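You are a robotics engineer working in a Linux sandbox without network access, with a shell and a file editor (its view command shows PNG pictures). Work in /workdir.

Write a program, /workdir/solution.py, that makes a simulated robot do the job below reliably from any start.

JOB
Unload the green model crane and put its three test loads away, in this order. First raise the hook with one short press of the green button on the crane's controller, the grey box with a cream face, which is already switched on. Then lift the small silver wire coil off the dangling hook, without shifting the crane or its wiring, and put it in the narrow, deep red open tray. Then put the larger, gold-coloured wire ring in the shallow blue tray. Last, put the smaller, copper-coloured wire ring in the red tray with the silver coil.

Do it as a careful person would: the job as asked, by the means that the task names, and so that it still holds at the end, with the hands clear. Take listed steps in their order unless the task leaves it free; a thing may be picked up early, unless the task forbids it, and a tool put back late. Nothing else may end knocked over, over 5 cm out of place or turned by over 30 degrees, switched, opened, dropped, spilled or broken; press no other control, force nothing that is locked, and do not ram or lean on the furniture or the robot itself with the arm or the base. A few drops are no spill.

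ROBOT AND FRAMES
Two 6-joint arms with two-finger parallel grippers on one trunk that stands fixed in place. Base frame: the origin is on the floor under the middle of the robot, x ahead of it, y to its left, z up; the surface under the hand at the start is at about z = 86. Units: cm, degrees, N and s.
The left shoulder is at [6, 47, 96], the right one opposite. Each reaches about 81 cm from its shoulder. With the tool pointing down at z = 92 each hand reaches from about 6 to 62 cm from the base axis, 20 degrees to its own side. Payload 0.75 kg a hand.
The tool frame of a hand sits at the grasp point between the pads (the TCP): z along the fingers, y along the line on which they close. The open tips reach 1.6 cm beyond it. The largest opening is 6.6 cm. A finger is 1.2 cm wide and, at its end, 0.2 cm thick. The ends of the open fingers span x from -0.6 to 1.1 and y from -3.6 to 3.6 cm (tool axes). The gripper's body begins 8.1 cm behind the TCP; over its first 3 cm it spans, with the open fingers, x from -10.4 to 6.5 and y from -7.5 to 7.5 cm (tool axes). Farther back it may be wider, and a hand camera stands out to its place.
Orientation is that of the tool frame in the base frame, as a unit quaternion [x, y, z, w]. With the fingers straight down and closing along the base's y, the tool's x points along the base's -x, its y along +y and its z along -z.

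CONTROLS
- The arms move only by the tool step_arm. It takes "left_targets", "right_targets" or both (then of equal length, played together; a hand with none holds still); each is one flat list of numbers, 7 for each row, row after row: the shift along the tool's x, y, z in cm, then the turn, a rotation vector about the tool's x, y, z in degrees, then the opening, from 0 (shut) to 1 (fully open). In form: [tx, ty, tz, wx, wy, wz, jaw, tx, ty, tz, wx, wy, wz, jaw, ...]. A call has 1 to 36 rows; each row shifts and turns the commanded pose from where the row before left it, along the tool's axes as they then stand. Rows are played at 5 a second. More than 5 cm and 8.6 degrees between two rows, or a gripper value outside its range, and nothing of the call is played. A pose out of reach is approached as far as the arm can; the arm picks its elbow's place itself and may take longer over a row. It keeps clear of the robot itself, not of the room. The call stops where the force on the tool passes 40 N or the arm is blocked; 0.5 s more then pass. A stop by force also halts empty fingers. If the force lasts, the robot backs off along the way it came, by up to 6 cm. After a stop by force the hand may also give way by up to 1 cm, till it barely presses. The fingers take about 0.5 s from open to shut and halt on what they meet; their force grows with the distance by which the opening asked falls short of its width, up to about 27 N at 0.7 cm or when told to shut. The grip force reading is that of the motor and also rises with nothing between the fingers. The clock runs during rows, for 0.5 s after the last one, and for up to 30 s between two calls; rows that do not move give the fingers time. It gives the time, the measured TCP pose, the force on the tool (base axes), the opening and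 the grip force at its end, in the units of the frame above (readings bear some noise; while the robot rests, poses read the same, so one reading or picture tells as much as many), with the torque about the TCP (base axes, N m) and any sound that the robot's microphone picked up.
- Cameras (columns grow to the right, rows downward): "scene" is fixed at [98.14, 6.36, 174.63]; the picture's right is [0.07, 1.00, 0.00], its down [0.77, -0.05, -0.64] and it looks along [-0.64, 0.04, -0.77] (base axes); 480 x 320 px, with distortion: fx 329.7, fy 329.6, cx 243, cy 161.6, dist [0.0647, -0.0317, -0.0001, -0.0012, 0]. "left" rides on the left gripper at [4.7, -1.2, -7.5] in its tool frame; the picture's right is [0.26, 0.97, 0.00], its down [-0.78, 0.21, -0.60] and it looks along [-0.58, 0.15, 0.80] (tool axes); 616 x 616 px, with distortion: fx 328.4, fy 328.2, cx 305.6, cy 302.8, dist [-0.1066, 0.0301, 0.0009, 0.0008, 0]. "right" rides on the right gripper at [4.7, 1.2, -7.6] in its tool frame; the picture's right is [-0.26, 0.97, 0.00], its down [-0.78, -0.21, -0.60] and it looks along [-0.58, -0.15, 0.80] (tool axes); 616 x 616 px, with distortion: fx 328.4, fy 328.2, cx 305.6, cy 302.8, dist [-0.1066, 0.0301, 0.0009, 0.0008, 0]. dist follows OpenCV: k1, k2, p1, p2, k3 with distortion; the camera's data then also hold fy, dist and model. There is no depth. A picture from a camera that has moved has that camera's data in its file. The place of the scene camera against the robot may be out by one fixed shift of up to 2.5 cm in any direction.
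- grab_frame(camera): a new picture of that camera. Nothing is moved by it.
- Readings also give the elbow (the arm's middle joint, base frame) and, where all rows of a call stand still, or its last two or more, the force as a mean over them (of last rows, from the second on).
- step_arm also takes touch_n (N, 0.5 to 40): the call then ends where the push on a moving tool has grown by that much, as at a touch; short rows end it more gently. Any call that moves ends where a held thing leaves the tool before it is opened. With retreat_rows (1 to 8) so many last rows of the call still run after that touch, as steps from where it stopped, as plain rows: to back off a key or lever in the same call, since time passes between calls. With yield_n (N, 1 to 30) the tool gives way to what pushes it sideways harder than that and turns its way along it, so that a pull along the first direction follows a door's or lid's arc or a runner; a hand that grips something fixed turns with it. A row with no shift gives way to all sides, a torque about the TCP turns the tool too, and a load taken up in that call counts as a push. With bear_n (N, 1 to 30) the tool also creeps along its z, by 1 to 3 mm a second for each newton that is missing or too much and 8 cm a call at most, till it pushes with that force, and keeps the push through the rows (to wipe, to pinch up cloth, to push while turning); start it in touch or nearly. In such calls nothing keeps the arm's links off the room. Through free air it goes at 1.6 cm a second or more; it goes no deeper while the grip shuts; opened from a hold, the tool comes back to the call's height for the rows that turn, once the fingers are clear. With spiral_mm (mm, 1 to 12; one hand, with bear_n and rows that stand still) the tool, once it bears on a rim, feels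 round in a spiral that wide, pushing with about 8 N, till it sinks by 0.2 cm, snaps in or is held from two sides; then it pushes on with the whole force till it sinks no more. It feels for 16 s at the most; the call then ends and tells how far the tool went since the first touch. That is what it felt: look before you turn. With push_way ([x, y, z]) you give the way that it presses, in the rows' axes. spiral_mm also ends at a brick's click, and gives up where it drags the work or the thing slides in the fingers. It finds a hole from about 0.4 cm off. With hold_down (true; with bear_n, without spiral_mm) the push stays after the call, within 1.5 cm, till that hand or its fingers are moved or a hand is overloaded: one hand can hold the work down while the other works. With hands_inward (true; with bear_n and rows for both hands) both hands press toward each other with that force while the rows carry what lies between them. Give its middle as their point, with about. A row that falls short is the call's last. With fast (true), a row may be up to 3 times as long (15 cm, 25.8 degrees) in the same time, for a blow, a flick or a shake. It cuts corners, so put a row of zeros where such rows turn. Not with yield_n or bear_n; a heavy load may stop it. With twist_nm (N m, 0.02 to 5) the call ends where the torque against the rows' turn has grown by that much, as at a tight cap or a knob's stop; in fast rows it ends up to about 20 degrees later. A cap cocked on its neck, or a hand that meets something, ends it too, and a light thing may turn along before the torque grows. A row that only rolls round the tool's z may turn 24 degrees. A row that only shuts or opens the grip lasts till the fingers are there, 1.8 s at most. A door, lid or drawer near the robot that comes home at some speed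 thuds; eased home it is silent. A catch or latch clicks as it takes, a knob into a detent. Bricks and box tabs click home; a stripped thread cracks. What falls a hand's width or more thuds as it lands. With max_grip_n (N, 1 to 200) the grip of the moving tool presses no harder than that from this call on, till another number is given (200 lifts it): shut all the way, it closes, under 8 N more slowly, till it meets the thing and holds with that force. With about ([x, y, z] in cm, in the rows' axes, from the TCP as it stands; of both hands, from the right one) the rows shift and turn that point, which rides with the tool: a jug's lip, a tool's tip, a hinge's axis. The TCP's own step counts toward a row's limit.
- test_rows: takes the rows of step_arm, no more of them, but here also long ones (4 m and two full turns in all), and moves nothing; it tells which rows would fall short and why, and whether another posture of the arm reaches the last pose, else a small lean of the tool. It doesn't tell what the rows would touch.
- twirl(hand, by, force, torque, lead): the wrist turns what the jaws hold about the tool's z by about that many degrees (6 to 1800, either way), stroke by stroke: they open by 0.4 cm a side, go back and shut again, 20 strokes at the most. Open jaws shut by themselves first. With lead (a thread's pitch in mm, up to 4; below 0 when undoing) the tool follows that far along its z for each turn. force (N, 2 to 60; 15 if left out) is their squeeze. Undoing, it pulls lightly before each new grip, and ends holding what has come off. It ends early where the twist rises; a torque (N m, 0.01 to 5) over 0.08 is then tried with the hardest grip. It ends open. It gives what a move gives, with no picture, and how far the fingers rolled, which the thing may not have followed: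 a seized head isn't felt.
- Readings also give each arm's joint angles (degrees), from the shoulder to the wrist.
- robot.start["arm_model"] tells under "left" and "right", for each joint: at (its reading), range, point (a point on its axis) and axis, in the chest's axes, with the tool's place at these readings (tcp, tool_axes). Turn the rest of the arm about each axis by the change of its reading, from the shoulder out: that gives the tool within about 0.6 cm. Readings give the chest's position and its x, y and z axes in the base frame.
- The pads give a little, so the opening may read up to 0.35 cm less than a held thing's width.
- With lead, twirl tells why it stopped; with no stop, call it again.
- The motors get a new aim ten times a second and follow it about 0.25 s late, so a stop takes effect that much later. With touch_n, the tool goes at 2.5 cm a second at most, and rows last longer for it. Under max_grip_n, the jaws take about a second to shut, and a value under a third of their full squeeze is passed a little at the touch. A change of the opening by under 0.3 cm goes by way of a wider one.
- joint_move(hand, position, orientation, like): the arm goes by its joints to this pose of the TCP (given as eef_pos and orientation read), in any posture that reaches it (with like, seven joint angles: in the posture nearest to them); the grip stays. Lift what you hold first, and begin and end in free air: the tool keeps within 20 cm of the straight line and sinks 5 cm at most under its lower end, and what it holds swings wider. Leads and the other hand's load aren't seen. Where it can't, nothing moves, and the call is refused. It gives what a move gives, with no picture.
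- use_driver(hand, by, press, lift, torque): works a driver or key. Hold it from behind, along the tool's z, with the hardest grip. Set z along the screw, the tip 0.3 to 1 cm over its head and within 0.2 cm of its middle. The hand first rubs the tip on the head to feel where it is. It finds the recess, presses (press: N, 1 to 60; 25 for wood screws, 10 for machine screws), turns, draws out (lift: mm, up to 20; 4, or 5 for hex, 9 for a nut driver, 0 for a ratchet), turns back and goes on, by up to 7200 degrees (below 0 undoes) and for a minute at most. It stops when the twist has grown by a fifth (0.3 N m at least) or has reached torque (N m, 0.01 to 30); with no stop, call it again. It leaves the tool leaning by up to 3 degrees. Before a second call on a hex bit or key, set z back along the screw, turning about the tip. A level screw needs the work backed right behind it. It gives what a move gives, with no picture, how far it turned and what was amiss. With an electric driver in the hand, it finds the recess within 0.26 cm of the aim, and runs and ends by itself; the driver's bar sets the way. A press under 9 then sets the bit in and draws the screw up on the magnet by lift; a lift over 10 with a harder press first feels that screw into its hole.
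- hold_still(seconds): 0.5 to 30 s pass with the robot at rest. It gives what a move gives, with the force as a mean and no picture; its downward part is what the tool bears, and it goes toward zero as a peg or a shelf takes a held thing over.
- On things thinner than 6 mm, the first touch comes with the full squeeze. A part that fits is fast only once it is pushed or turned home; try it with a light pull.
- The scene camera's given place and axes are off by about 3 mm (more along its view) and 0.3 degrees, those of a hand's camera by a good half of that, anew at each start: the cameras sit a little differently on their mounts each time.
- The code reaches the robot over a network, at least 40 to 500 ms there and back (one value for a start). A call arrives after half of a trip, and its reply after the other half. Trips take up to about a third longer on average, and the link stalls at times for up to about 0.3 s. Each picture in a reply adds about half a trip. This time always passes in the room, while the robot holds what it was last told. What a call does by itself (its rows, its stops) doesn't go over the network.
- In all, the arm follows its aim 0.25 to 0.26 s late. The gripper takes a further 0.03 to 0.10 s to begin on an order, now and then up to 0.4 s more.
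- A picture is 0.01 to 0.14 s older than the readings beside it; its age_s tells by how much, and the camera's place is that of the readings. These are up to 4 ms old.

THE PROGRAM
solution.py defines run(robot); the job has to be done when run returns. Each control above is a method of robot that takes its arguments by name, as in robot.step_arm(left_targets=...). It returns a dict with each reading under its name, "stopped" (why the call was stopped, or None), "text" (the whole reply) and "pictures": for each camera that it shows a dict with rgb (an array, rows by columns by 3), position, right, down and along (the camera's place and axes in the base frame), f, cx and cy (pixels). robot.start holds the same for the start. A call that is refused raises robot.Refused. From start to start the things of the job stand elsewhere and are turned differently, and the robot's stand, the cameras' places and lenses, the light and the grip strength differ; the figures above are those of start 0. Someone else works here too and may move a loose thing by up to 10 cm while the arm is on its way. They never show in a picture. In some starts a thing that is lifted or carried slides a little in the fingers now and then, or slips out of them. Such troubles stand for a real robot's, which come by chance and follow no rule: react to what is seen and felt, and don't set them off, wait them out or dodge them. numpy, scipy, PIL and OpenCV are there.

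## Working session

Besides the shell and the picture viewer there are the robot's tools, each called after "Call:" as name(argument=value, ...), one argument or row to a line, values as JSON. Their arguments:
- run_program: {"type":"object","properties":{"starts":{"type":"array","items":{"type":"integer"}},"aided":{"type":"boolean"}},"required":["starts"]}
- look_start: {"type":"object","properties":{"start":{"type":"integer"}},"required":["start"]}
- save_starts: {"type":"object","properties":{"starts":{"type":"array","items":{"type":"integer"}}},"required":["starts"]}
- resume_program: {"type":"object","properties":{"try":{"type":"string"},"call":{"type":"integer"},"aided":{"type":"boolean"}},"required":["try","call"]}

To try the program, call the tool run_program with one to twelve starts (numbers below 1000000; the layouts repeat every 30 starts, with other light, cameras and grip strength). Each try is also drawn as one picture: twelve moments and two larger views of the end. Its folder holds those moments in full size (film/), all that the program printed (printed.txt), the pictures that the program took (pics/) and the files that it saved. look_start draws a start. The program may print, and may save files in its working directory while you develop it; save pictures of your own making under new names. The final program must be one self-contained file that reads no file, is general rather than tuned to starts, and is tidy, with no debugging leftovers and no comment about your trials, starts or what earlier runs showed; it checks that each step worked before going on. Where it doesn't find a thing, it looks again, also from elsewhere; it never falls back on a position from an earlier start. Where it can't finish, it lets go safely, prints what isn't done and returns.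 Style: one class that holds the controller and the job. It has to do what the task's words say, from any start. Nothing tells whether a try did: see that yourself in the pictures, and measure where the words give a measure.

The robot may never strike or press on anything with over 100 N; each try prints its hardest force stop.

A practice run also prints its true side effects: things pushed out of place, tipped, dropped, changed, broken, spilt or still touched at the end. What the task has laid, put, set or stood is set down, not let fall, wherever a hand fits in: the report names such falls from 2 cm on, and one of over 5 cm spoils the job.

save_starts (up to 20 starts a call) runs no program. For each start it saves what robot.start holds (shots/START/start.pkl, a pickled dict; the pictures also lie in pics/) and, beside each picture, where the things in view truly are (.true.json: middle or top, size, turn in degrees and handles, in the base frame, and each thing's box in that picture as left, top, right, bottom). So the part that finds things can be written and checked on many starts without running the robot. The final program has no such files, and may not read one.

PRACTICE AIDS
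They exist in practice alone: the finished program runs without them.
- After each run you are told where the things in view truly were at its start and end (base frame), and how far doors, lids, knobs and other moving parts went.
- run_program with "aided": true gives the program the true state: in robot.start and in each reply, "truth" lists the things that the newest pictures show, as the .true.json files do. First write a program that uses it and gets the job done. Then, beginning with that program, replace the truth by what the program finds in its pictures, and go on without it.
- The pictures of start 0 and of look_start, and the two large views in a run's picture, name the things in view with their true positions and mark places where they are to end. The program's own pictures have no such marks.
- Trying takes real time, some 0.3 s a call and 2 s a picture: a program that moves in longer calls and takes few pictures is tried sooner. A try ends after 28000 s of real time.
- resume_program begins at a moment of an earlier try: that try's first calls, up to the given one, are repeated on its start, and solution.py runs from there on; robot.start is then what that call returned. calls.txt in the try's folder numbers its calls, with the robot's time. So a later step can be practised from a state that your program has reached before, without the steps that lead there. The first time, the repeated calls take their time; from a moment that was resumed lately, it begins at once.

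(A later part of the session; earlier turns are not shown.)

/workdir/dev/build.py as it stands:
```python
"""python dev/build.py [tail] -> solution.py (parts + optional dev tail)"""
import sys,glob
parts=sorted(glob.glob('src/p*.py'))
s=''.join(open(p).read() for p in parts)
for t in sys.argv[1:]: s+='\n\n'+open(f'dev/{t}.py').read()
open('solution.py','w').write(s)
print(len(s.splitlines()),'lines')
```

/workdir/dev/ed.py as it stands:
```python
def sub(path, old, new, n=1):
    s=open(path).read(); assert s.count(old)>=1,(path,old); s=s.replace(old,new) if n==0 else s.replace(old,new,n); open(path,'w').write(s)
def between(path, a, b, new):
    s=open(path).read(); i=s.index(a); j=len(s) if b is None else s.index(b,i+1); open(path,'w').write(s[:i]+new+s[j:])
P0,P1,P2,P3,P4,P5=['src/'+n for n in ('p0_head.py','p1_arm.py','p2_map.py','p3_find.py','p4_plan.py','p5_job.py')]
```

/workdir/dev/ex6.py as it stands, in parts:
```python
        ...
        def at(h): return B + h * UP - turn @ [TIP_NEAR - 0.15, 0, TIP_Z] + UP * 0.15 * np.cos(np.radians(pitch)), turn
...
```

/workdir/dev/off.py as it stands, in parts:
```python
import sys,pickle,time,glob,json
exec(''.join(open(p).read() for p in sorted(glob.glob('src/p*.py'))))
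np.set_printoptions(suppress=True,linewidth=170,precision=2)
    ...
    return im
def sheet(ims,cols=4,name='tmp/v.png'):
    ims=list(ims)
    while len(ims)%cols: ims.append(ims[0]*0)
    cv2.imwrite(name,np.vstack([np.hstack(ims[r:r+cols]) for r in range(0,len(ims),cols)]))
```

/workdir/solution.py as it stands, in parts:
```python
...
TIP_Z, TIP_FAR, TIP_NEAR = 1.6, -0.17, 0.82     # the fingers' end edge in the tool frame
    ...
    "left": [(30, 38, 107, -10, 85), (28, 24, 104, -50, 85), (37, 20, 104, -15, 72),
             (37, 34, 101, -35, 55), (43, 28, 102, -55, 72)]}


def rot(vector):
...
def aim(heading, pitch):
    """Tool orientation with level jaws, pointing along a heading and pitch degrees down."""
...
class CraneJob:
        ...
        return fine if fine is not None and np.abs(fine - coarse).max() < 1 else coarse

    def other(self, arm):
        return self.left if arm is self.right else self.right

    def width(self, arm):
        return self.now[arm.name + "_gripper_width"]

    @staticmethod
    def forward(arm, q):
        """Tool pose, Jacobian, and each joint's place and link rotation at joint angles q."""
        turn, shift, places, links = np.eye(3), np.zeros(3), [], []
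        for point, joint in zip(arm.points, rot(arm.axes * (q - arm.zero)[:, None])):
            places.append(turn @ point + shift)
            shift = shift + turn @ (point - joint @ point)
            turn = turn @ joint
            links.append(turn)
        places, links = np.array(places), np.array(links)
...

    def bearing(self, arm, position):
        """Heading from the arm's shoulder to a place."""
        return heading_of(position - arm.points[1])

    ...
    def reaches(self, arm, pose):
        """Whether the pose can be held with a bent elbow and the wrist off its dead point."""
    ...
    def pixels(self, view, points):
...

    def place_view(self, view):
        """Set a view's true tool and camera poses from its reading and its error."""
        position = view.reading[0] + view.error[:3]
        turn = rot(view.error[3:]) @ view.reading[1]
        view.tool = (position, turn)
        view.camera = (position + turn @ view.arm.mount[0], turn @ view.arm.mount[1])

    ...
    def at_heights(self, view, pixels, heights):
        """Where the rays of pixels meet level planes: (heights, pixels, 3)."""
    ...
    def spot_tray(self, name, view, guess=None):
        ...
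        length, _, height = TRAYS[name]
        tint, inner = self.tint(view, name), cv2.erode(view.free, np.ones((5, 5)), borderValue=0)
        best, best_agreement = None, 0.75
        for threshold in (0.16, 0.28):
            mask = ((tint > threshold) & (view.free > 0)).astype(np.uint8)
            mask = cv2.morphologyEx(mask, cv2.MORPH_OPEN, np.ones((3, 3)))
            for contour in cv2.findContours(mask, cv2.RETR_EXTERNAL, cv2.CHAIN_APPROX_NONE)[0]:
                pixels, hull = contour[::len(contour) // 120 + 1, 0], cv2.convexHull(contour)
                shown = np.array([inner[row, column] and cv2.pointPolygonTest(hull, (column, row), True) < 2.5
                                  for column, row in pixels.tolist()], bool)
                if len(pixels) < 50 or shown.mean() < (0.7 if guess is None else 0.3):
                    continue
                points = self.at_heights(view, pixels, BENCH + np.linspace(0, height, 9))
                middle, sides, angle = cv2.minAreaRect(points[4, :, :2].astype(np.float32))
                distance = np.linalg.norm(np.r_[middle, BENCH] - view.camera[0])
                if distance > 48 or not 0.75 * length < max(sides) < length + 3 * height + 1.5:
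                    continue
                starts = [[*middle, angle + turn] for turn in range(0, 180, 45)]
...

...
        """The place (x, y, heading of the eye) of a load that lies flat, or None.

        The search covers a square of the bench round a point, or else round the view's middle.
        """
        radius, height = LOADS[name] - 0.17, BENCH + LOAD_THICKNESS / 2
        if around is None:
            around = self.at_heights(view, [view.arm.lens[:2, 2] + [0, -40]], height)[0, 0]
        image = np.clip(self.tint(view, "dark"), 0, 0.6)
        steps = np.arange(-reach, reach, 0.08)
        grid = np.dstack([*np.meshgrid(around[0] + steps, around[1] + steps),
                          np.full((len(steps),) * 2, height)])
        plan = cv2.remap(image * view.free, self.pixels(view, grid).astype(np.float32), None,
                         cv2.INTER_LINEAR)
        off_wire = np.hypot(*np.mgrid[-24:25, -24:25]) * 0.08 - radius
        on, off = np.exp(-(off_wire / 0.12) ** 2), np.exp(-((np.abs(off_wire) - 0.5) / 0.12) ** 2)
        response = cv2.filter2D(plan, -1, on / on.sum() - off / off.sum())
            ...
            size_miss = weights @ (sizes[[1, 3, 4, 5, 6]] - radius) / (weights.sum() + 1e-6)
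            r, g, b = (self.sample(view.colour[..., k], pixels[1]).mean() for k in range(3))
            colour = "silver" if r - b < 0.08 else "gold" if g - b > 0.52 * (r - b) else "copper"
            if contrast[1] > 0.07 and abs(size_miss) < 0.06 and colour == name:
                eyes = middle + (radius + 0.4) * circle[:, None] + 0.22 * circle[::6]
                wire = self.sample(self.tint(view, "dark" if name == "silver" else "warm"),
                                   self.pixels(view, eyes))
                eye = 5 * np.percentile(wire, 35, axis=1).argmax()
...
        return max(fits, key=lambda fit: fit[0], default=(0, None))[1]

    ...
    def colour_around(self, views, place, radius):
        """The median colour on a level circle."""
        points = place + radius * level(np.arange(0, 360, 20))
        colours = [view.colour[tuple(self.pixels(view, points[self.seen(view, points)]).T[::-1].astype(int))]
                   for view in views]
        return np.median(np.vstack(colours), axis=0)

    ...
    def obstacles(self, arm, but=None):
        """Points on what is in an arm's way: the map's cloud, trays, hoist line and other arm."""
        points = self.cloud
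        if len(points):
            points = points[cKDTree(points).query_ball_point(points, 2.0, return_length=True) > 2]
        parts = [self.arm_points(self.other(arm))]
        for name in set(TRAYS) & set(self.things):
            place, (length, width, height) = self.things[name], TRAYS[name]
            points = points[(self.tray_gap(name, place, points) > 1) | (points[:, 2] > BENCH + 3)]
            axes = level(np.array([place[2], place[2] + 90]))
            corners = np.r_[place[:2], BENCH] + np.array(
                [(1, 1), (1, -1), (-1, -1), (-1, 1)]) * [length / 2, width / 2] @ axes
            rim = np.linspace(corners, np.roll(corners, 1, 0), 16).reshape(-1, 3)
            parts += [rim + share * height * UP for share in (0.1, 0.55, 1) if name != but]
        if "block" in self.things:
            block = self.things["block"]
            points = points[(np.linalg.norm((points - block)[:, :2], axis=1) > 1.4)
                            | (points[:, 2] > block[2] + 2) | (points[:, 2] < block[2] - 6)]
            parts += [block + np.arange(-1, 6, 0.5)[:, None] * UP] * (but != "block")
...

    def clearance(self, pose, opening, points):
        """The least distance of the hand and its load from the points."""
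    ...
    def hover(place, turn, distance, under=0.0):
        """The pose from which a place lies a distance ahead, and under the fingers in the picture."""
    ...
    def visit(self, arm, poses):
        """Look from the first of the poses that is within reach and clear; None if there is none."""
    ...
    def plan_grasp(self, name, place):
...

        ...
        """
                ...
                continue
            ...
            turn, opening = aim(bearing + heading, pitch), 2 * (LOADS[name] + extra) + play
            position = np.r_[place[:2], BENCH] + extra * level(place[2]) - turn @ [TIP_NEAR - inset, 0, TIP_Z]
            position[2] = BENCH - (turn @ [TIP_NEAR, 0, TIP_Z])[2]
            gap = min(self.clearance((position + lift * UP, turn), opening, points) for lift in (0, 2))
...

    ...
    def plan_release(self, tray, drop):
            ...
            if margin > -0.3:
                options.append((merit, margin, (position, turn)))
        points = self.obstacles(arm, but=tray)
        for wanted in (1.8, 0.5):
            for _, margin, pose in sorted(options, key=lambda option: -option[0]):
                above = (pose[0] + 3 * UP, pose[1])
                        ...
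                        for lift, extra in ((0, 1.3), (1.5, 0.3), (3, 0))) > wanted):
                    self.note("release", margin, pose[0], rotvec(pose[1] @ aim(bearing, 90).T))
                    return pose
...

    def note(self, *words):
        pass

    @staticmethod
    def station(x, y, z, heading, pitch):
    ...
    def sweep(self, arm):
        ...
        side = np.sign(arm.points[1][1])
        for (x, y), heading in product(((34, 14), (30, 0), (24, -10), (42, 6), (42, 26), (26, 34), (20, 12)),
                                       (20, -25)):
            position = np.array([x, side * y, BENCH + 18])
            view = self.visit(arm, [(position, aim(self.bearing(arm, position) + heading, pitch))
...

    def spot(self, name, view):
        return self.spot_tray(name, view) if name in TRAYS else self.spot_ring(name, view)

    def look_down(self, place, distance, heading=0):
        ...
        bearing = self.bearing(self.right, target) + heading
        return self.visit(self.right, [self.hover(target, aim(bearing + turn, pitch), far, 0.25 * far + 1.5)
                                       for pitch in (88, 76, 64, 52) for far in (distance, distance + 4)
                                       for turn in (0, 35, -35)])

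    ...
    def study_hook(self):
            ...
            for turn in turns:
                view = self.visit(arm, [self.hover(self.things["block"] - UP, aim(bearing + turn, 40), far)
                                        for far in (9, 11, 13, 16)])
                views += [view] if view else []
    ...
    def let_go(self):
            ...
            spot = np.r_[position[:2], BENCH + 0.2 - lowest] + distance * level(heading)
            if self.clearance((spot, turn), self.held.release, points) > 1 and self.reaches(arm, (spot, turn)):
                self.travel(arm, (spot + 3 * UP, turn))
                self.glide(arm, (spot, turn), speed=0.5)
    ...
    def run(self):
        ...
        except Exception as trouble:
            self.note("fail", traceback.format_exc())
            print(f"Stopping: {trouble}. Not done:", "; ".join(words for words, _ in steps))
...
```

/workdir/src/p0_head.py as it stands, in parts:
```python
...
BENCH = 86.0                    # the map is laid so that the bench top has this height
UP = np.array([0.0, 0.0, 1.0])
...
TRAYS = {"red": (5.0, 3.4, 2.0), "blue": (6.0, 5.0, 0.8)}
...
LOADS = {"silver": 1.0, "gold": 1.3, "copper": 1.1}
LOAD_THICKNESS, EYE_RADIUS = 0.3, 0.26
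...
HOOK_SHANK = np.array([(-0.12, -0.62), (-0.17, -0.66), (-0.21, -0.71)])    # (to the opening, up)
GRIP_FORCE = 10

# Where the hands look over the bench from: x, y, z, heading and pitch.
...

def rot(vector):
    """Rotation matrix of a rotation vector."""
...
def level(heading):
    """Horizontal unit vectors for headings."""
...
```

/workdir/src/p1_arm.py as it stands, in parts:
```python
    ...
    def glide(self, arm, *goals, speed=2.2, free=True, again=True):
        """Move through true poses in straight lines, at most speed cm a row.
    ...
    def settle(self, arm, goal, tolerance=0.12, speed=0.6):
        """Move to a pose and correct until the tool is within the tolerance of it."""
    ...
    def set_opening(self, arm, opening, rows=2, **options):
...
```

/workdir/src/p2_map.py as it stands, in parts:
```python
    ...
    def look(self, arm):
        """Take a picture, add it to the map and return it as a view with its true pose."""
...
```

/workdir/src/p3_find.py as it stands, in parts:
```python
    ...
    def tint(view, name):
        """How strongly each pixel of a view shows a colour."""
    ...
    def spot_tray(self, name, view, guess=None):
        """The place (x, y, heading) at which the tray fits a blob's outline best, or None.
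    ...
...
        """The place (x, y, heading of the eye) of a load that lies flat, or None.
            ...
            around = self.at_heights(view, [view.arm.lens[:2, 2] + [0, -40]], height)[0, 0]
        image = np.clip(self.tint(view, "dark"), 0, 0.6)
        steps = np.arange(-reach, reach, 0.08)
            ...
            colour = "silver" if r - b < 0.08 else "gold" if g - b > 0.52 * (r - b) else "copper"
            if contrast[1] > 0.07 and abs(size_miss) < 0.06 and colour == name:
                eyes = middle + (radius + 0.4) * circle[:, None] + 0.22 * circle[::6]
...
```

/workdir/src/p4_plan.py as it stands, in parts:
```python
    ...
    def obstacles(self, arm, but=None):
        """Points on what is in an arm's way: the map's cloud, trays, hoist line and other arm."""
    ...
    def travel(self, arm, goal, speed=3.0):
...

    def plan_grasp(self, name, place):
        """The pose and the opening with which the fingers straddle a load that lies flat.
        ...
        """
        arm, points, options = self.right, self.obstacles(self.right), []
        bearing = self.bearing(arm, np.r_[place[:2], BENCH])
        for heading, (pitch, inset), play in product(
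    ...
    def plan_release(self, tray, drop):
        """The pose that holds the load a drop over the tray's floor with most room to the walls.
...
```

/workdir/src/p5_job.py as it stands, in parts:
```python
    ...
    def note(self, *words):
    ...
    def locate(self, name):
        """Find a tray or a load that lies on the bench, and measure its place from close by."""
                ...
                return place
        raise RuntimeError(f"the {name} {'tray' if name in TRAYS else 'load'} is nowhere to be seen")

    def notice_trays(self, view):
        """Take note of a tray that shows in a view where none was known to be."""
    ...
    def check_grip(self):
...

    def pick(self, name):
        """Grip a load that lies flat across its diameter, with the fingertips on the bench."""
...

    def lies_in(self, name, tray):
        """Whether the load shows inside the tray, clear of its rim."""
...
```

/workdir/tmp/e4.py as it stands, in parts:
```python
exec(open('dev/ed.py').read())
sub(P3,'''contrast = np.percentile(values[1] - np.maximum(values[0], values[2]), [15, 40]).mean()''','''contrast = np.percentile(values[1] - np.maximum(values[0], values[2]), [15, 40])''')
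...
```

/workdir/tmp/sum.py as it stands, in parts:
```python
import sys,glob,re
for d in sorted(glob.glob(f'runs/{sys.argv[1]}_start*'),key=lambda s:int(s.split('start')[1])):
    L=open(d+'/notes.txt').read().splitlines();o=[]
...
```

```bash
cd /workdir; grep " tray .*None" runs/01[3-9]_start*/notes.txt | grep -v "in tray"; cat > tmp/e5.py <<'EOF'
exec(open('dev/ed.py').read())
sub(P3,'image = np.clip(self.tint(view, "dark"), 0, 0.6)','image = np.clip([self.tint(view, "dark"), self.tint(view, "warm")], 0, 0.6).sum(0)')
sub(P3,'if contrast[1] > 0.07 and','if contrast[1] > 0.08 and')
between(P5,'    def pick(self, name):','    def lies_in','''    def aim_at(self, name, approach):
        """Approach a tray or a load and look again, till it lies where the hand was aimed.

        Returns the pose that approach() aimed for, corrected by the last look. Where the hand
        hides or shades the thing, two like sightings from farther off will do.
        """
        steady = False
        for _ in range(5):
            aimed = self.things[name]
            position, turn = approach()
            view, known = self.look(self.right), self.things[name]
            seen = self.spot_tray(name, view, known) if name in TRAYS else self.spot_ring(name, view, known, 4)
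            self.note("pick" if name in LOADS else "tray", name, aimed, seen)
            if seen is None and not steady:
                steady = np.linalg.norm(self.locate(name)[:2] - known[:2]) < 0.4
                continue
            seen = self.things[name] = known if seen is None else seen
            if np.linalg.norm(seen[:2] - aimed[:2]) < 0.6 and (name in LOADS or abs(seen[2] - aimed[2]) < 4):
                self.things[name] = np.r_[seen[:2], aimed[2]]
                return position + np.r_[seen[:2] - aimed[:2], 0], turn
        raise InterruptedError(f"the {name} {kind(name)} does not keep still")

    def pick(self, name):
        """Grip a load that lies flat across its diameter, with the fingertips on the bench."""
        arm = self.right

        def approach():
            self.notice_trays(self.views[-1])
            pose, opening = self.plan_grasp(name)
            self.set_opening(arm, opening)
            self.travel(arm, (pose[0] + 3 * UP, pose[1]))
            return pose
        self.set_opening(arm, 5)
        self.locate(name)
        position, turn = self.aim_at(name, approach)
        self.settle(arm, (position + 0.8 * UP, turn))
        self.glide(arm, (position - 0.35 * UP, turn), speed=0.3, free=False)
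        self.note("touch", self.pose(arm)[0] - position)
        self.set_opening(arm, 0, rows=6, max_grip_n=GRIP_FORCE)
        place, (at, turn) = self.things[name], self.pose(arm)
        middle = np.r_[place[:2] - at[:2], BENCH + LOAD_THICKNESS / 2 - position[2]] @ turn
        eye = level(place[2]) @ turn
        extra = np.clip((self.width(arm) + PAD_GIVE) / 2 - LOADS[name], 0, EYE_RADIUS)
        middle[1], width = -extra * np.sign(eye[1]), 2 * (LOADS[name] + extra)
        self.held = SimpleNamespace(name=name, middle=middle, eye=eye, normal=UP @ turn,
                                    width=width, release=width + 0.4)
        self.check_grip()
        self.glide(arm, (at + 3.3 * UP, turn), speed=0.8)
        self.check_grip()

    def put(self, tray):
        """Carry the held load over a tray, lower it as far as the fingers fit in and let go."""
        arm = self.right
        drop = 0.9 if tray == "red" and self.held.width > 1 else 0.15

        def approach():
            pose = self.plan_release(tray, drop)
            self.travel(arm, (pose[0] + (3.0 - drop) * UP, pose[1]), speed=2.2)
            self.check_grip()
            return pose
        if tray not in self.things:
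            self.locate(tray)
        position, turn = self.aim_at(tray, approach)
        self.settle(arm, (position + (TRAYS[tray][2] + 0.1 - drop) * UP, turn))
        self.settle(arm, (position, turn), 0.16, speed=0.4)
        self.check_grip()
        self.note("release at", self.pose(arm)[0] - position)
        self.set_opening(arm, self.held.release, rows=4)
        self.things[self.held.name], self.held = self.things[tray].copy(), None
        self.glide(arm, (position + 3.5 * UP, turn), speed=0.5)

''')
sub(P5,'''f"the {name} {'tray' if name in TRAYS else 'load'} is nowhere''','''f"the {name} {kind(name)} is nowhere''')
sub(P0,'''def rot(vector):''','''def kind(name):
    return "tray" if name in TRAYS else "load"


def rot(vector):''')
sub(P0,'GRIP_FORCE = 10\n','GRIP_FORCE, PAD_GIVE = 10, 0.15\n')
sub(P4,'def plan_grasp(self, name, place):','def plan_grasp(self, name):')
sub(P4,'''        arm, points, options = self.right, self.obstacles(self.right), []
        bearing = self.bearing(arm, np.r_[place[:2], BENCH])''','''        arm, place, options = self.right, self.things[name], []
        points, bearing = self.obstacles(arm), self.bearing(arm, np.r_[place[:2], BENCH])''')
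EOF
python tmp/e5.py; python dev/build.py rec ex8
```

```text
runs/014_start67/notes.txt:134 25 tray [ 45.31  -4.17 106.94] None
runs/014_start69/notes.txt:136 24 tray [ 48.77  -5.69 131.96] None
runs/014_start69/notes.txt:194 31 tray [30.01 -0.57 94.23] None
runs/016_start93/notes.txt:203 28 tray [ 43.21 -11.14 127.86] None
1487 lines
```

Call:
run_program(
  starts=[93,123],
  aided=true,
)

```text
start 93: the program ran to its end; ended at 277 s after 114 calls; force stops 0; side effects: none; picture: runs/021_start93/film.png
truly, at the start (base frame, cm): hook up button middle [49.2, 10.0, 90.3], slid to -0.0 (shut 0.0, open 0.3); solder coil middle [57.3, -10.5, 91.7], turned -118.0 degrees; small red tray middle [40.5, -2.0, 87.0], turned -164.0 degrees; brass wire coil middle [37.7, -27.0, 86.2], turned -90.0 degrees; blue load tray middle [43.8, -11.9, 86.4], turned -142.0 degrees; copper wire coil middle [42.7, -17.0, 86.2], turned -90.0 degrees; crane controller plug middle [50.3, 64.0, 90.3], turned -90.0 degrees; blue shop towel middle [32.3, 56.3, 86.1]; crane controller cord middle [46.7, 45.1, 87.0]; crane boom middle [62.0, -15.4, 95.2], turned to -0.0 degrees (shut 0.0, open 360.0); connector box middle [55.2, -10.9, 88.0], turned -85.0 degrees; steel rule middle [57.3, -21.7, 86.0], turned -77.0 degrees; soldering iron rest middle [62.1, 49.0, 88.3], turned -90.0 degrees; model crane middle [61.4, -17.0, 89.8], turned -90.0 degrees; solder reel middle [68.0, 61.0, 87.4], turned -90.0 degrees; soldering iron middle [62.7, 49.0, 89.7], turned 180.0 degrees
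truly, at the end (base frame, cm): hook up button middle [49.2, 10.0, 90.3], slid to -0.0 (shut 0.0, open 0.3); solder coil middle [40.8, -2.0, 86.6], turned -107.0 degrees; small red tray middle [40.5, -2.0, 87.0], turned -164.0 degrees; brass wire coil middle [43.7, -12.2, 86.6], turned -25.0 degrees; blue load tray middle [43.8, -11.9, 86.4], turned -142.0 degrees; copper wire coil middle [40.6, -1.8, 86.9], turned -163.0 degrees; crane controller cord middle [46.7, 45.1, 87.0]; blue shop towel middle [32.3, 56.3, 86.1]; hoist line middle [57.3, -10.5, 97.6], slid to -1.32 (shut -4.4, open 6.9); crane hook middle [57.3, -10.5, 95.0], turned to 4.8 degrees (shut -100.0, open 100.0); swing left button middle [49.2, 17.4, 90.3], slid to -0.0 (shut 0.0, open 0.3); connector box middle [55.2, -10.9, 88.0], turned -85.0 degrees; steel rule middle [57.3, -21.7, 86.0], turned -77.0 degrees; practice circuit board middle [56.8, 32.0, 86.5], turned -90.0 degrees; crane boom middle [62.0, -15.4, 95.2], turned to 0.0 degrees (shut 0.0, open 360.0); swing right button middle [49.2, 14.4, 90.3], slid to -0.0 (shut 0.0, open 0.3)
truly, parts that move: hook up button slides from 0 (shut) to 3 (open) mm: -0 at the start, -0 to -0 on the way, -0 at the end; crane boom turns from 0 (shut) to 360 (open) degrees: -0 at the start, -0 to -0 on the way, 0 at the end; swing left button slides from 0 (shut) to 3 (open) mm: -0 at the start, -0 to -0 on the way, -0 at the end; swing right button slides from 0 (shut) to 3 (open) mm: -0 at the start, -0 to -0 on the way, -0 at the end; crane power switch turns from -12 (shut) to 12 (open) degrees: 12 at the start, 12 to 12 on the way, 12 at the end; hoist line slides from -44 (shut) to 69 (open) mm: 0 at the start, -13.2 to 0 on the way, -13.2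 at the end; crane hook turns from -100 (shut) to 100 (open) degrees: -0 at the start, -0.4 to 4.8 on the way, 4.8 at the end; hook down button slides from 0 (shut) to 3 (open) mm: -0 at the start, -0 to -0 on the way, -0 at the end

start 123: the program ran to its end; ended at 274 s after 112 calls; force stops 0; side effects: none; picture: runs/021_start123/film.png
truly, at the start (base frame, cm): hook up button middle [49.2, 10.0, 90.3], slid to -0.0 (shut 0.0, open 0.3); solder coil middle [57.3, -10.5, 91.7], turned -118.0 degrees; small red tray middle [40.5, -2.0, 87.0], turned -164.0 degrees; brass wire coil middle [37.7, -27.0, 86.2], turned -90.0 degrees; blue load tray middle [43.8, -11.9, 86.4], turned -142.0 degrees; copper wire coil middle [42.7, -17.0, 86.2], turned -90.0 degrees; crane controller plug middle [50.3, 64.0, 90.3], turned -90.0 degrees; blue shop towel middle [32.3, 56.3, 86.1]; crane controller cord middle [46.7, 45.1, 87.0]; connector box middle [55.2, -10.9, 88.0], turned -85.0 degrees; crane boom middle [62.0, -15.4, 95.2], turned to -0.0 degrees (shut 0.0, open 360.0); steel rule middle [57.3, -21.7, 86.0], turned -77.0 degrees; model crane middle [61.4, -17.0, 89.8], turned -90.0 degrees; control cable middle [51.7, -2.7, 86.3]; dark red supply wire middle [59.9, -10.6, 88.7]; slewing gear middle [61.2, -15.1, 88.1], turned to -0.0 degrees (shut 0.0, open 360.0)
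truly, at the end (base frame, cm): hook up button middle [49.2, 10.0, 90.3], slid to -0.0 (shut 0.0, open 0.3); solder coil middle [40.8, -2.7, 86.6], turned -103.0 degrees; small red tray middle [40.5, -2.0, 87.0], turned -164.0 degrees; brass wire coil middle [43.7, -12.2, 86.6], turned -25.0 degrees; blue load tray middle [43.8, -11.9, 86.4], turned -142.0 degrees; copper wire coil middle [40.5, -1.8, 86.8], turned -160.0 degrees; crane controller cord middle [46.7, 45.1, 87.0]; blue shop towel middle [32.3, 56.3, 86.1]; hoist line middle [57.4, -10.5, 99.5], slid to -0.31 (shut -1.5, open 2.4); hoist line middle [57.4, -10.5, 98.3], slid to -0.62 (shut -3.0, open 4.6); hoist line middle [57.4, -10.5, 97.2], slid to -0.93 (shut -4.4, open 6.9); crane hook middle [57.3, -10.5, 94.6], turned to 5.0 degrees (shut -100.0, open 100.0); swing left button middle [49.2, 17.4, 90.3], slid to -0.0 (shut 0.0, open 0.3); connector box middle [55.2, -10.9, 88.0], turned -85.0 degrees; steel rule middle [57.3, -21.7, 86.0], turned -77.0 degrees; practice circuit board middle [56.8, 32.0, 86.5], turned -90.0 degrees
truly, parts that move: hook up button slides from 0 (shut) to 3 (open) mm: -0 at the start, -0 to -0 on the way, -0 at the end; crane boom turns from 0 (shut) to 360 (open) degrees: -0 at the start, -0 to -0 on the way, 0 at the end; slewing gear turns from 0 (shut) to 360 (open) degrees: -0 at the start, -0 to -0 on the way, 0 at the end; swing left button slides from 0 (shut) to 3 (open) mm: -0 at the start, -0 to -0 on the way, -0 at the end; swing right button slides from 0 (shut) to 3 (open) mm: -0 at the start, -0 to -0 on the way, -0 at the end; crane power switch turns from -12 (shut) to 12 (open) degrees: 12 at the start, 12 to 12 on the way, 12 at the end; hoist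 line slides from -44 (shut) to 69 (open) mm: 0 at the start, -9.3 to 0 on the way, -9.3 at the end; crane hook turns from -100 (shut) to 100 (open) degrees: -0 at the start, -0.7 to 5 on the way, 5 at the end
```

```bash
cd /workdir; python tmp/sum.py 021; python tmp/picks.py 021; tail -n 12 runs/021_start93/notes.txt
```

```text
021_start93 rise [ 0.01 -0.01 1.3 ] | pinch [ 0.16 -0. 1.52] | unhook left [-0. -0. 0.06] | m0.29 | in1.11 -1.42 | m0.83 | in2.07 -2.47 | m0.18 | in2.17 -1.47
021_start123 rise [ 0.01 -0.01 0.92] | pinch [0.11 0. 1.63] | unhook left [0.02 0.04 0.05] | m0.28 | in1.1 -1.39 | m0.81 | in2.06 -2.49 | m0.18 | in1.82 -1.32
gold 2 widths [2.45, 2.46]
  pitches [89, 89]
copper 2 widths [2.57, 2.57]
  pitches [88, 88]
silver 0 widths []
  pitches []
229 30 pick copper [ 42.98 -16.76 180.  ] [ 42.97 -16.77 180.  ]
237 30 touch [-0.01 -0.04 -0.01]
242 30 grip copper 2.57
244 30 grip copper 2.56
244 30 release 0.18 [40.6  -1.76 89.07] [  6.72  -2.35 -35.95]
250 30 grip copper 2.56
250 31 tray red [ 40.39  -1.8  105.95] [ 40.36  -1.73 105.58]
260 31 grip copper 2.56
260 31 release at [ 0.08  0.09 -0.  ]
270 32 located red [ 40.37  -1.76 106.  ]
270 32 in tray copper 2.17 -1.47
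270 32 PRINT Done: put the copper load in the red tray
```

```bash
cd /workdir; cat > tmp/e6.py <<'EOF'
exec(open('dev/ed.py').read())
sub(P4,'options.append((merit, margin, (position, turn)))','options.append((merit, (position, turn)))')
sub(P4,'for _, margin, pose in sorted(options','for _, pose in sorted(options')
sub(P4,'self.note("release", margin, pose[0],','self.note("release", round(_, 2), pose[0],')
EOF
python tmp/e6.py
cat > dev/final.py <<'EOF'
import glob,re
s=''.join(open(p).read() for p in sorted(glob.glob('src/p*.py')))
s=s.replace('    def note(self, *words):\n        pass\n\n','')
s=''.join(l for l in s.splitlines(True) if not l.lstrip().startswith('self.note('))
assert 'note(' not in s and 'traceback' not in s
open('solution.py','w').write(s); compile(s,'solution.py','exec')
print(len(s.splitlines()),'lines, longest',max(map(len,s.splitlines())))
EOF
python dev/final.py; python -m pyflakes solution.py 2>&1 | head; awk 'length>106{print FILENAME": "FNR": "length}' src/p*.py
python - <<'EOF'
import ast,re
s=open('/workdir/solution.py').read();t=ast.parse(s)
names=[n.name for n in ast.walk(t) if isinstance(n,ast.FunctionDef)]
names+=[x.id for n in t.body if isinstance(n,ast.Assign) for x in ast.walk(n.targets[0]) if isinstance(x,ast.Name)]
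names+=[a.name for n in t.body if isinstance(n,ast.ImportFrom) for a in n.names]
print('unused',[n for n in names if len(re.findall(r'\b'+n+r'\b',s))<2])
for f in ast.walk(t):
    if isinstance(f,ast.FunctionDef):
        st={x.id for x in ast.walk(f) if isinstance(x,ast.Name) and isinstance(x.ctx,ast.Store)}|{a.arg for a in f.args.args}
        ld={x.id for x in ast.walk(f) if isinstance(x,ast.Name) and isinstance(x.ctx,ast.Load)}
        if st-ld-{'_'}: print(f.name,st-ld-{'_'})
EOF
```

```text
1436 lines, longest 111
python3.13: No module named pyflakes
src/p3_find.py: 45: 110
src/p3_find.py: 104: 108
src/p3_find.py: 163: 109
src/p4_plan.py: 131: 110
src/p5_job.py: 33: 109
src/p5_job.py: 48: 108
src/p5_job.py: 105: 107
src/p5_job.py: 185: 108
src/p5_job.py: 271: 111
src/p5_job.py: 277: 109
src/p5_job.py: 387: 111
unused ['__init__']
bearing {'self'}
place_view {'self'}
```

```bash
cd /workdir; cat > tmp/e7.py <<'EOF'
exec(open('dev/ed.py').read())
sub(P1,'    def bearing(self, arm, position):','    @staticmethod\n    def bearing(arm, position):')
sub(P2,'    def place_view(self, view):','    @staticmethod\n    def place_view(view):')
sub(P3,'''                shown = np.array([inner[row, column] and cv2.pointPolygonTest(hull, (column, row), True) < 2.5
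                                  for column, row in pixels.tolist()], bool)''','''                shown = np.array([inner[y, x] and cv2.pointPolygonTest(hull, (x, y), True) < 2.5
                                  for x, y in pixels.tolist()], bool)''')
sub(P3,'''                fits.append((contrast.mean() * shown.mean() - distance / 100, np.array([*middle[:2], eye])))''','''                fits.append((contrast.mean() * shown.mean() - distance / 100, np.r_[middle[:2], eye]))''')
sub(P3,'''        colours = [view.colour[tuple(self.pixels(view, points[self.seen(view, points)]).T[::-1].astype(int))]
                   for view in views]
''','''        colours = []
        for view in views:
            columns, rows = self.pixels(view, points[self.seen(view, points)]).T.astype(int)
            colours.append(view.colour[rows, columns])
''')
sub(P4,'''            position = np.r_[place[:2], BENCH] + extra * level(place[2]) - turn @ [TIP_NEAR - inset, 0, TIP_Z]
''','''            position = middle + extra * level(place[2]) - turn @ [TIP_NEAR - inset, 0, TIP_Z]
''')
sub(P4,'''        points, bearing = self.obstacles(arm), self.bearing(arm, np.r_[place[:2], BENCH])
''','''        middle = np.r_[place[:2], BENCH]
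        points, bearing = self.obstacles(arm), self.bearing(arm, middle)
''')
sub(P5,'''        for (x, y), heading in product(((34, 14), (30, 0), (24, -10), (42, 6), (42, 26), (26, 34), (20, 12)),
                                       (20, -25)):
''','''        for (x, y), heading in product(SWEEP, (20, -25)):
''')
sub(P0,'''(37, 34, 101, -35, 55), (43, 28, 102, -55, 72)]}
''','''(37, 34, 101, -35, 55), (43, 28, 102, -55, 72)]}
SWEEP = [(34, 14), (30, 0), (24, -10), (42, 6), (42, 26), (26, 34), (20, 12)]     # y to the arm's side
''')
sub(P5,'''        return self.visit(self.right, [self.hover(target, aim(bearing + turn, pitch), far, 0.25 * far + 1.5)
                                       for pitch in (88, 76, 64, 52) for far in (distance, distance + 4)
                                       for turn in (0, 35, -35)])''','''        poses = [self.hover(target, aim(bearing + turn, pitch), far, 0.25 * far + 1.5)
                 for pitch, far, turn in product((88, 76, 64, 52), (distance, distance + 4), (0, 35, -35))]
        return self.visit(self.right, poses)''')
sub(P5,'''                view = self.visit(arm, [self.hover(self.things["block"] - UP, aim(bearing + turn, 40), far)
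                                        for far in (9, 11, 13, 16)])''','''                hook, slant = self.things["block"] - UP, aim(bearing + turn, 40)
                view = self.visit(arm, [self.hover(hook, slant, far) for far in (9, 11, 13, 16)])''')
sub(P5,'''            block = self.things["block"]
            view = self.visit(arm, [self.hover(block - UP, aim(self.bearing(arm, block) + turn, pitch), far)
''','''            hook = self.things["block"] - UP
            view = self.visit(arm, [self.hover(hook, aim(self.bearing(arm, hook) + turn, pitch), far)
''')
sub(P5,'''            seen = self.spot_tray(name, view, known) if name in TRAYS else self.spot_ring(name, view, known, 4)
''','''            seen = self.spot(name, view, known)
''')
sub(P5,'''    def spot(self, name, view):
        return self.spot_tray(name, view) if name in TRAYS else self.spot_ring(name, view)''','''    def spot(self, name, view, guess=None):
        return (self.spot_tray if name in TRAYS else self.spot_ring)(name, view, guess)''')
sub(P3,'def spot_ring(self, name, view, around=None, reach=22.0):','def spot_ring(self, name, view, guess=None):')
sub(P3,'''The search covers a square of the bench round a point, or else round the view's middle.''','''The search covers the bench round the view's middle, or just round a guess.''')
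sub(P3,'''        if around is None:
            around = self.at_heights(view, [view.arm.lens[:2, 2] + [0, -40]], height)[0, 0]
''','''        ahead = self.at_heights(view, [view.arm.lens[:2, 2] + [0, -40]], height)[0, 0]
        around, reach = (ahead, 22) if guess is None else (guess, 4)
''')
sub(P5,'''            if np.linalg.norm(seen[:2] - aimed[:2]) < 0.6 and (name in LOADS or abs(seen[2] - aimed[2]) < 4):
                self.things[name] = np.r_[seen[:2], aimed[2]]
                return position + np.r_[seen[:2] - aimed[:2], 0], turn
''','''            miss = seen - aimed
            if np.linalg.norm(miss[:2]) < 0.6 and (name in LOADS or abs(miss[2]) < 4):
                self.things[name] = np.r_[seen[:2], aimed[2]]
                return position + miss * [1, 1, 0], turn
''')
sub(P5,'''            if self.clearance((spot, turn), self.held.release, points) > 1 and self.reaches(arm, (spot, turn)):
''','''            clear = self.clearance((spot, turn), self.held.release, points) > 1
            if clear and self.reaches(arm, (spot, turn)):
''')
EOF
python tmp/e7.py; python dev/final.py; cp solution.py tmp/final_v1.py
cat > tmp/ends.py <<'EOF'
"""sheet of the program's last looks into the trays: python tmp/ends.py <prefix>"""
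import sys,glob,cv2,numpy as np,os
ims=[]
for d in sorted(glob.glob(f'runs/{sys.argv[1]}_start*'),key=lambda s:int(s.split('start')[1])):
    P=sorted(glob.glob(d+'/pics/*right.png'));im=cv2.imread(P[-1]).astype(float)
    b,g,r=np.moveaxis(cv2.GaussianBlur(im,(0,0),1),2,0);m=((r-g-2*abs(g-b))/(r+12)>0.25).astype(np.uint8)
    n,l,st,c=cv2.connectedComponentsWithStats(cv2.morphologyEx(m,cv2.MORPH_CLOSE,np.ones((9,9))));k=1+st[1:,4].argmax();x,y=c[k]
    cr=cv2.resize(cv2.getRectSubPix(im.astype(np.uint8),(190,190),(x,y)),(200,200));cv2.putText(cr,d.split('start')[1],(3,14),0,0.5,(255,0,0),2);ims.append(cr)
    print(d[5:],open(d+'/printed.txt').read().count('Done:'),end='; ')
while len(ims)%6: ims.append(ims[0]*0)
cv2.imwrite('tmp/v.png',np.vstack([np.hstack(ims[r:r+6]) for r in range(0,len(ims),6)]))
EOF
```

```text
1443 lines, longest 107
```

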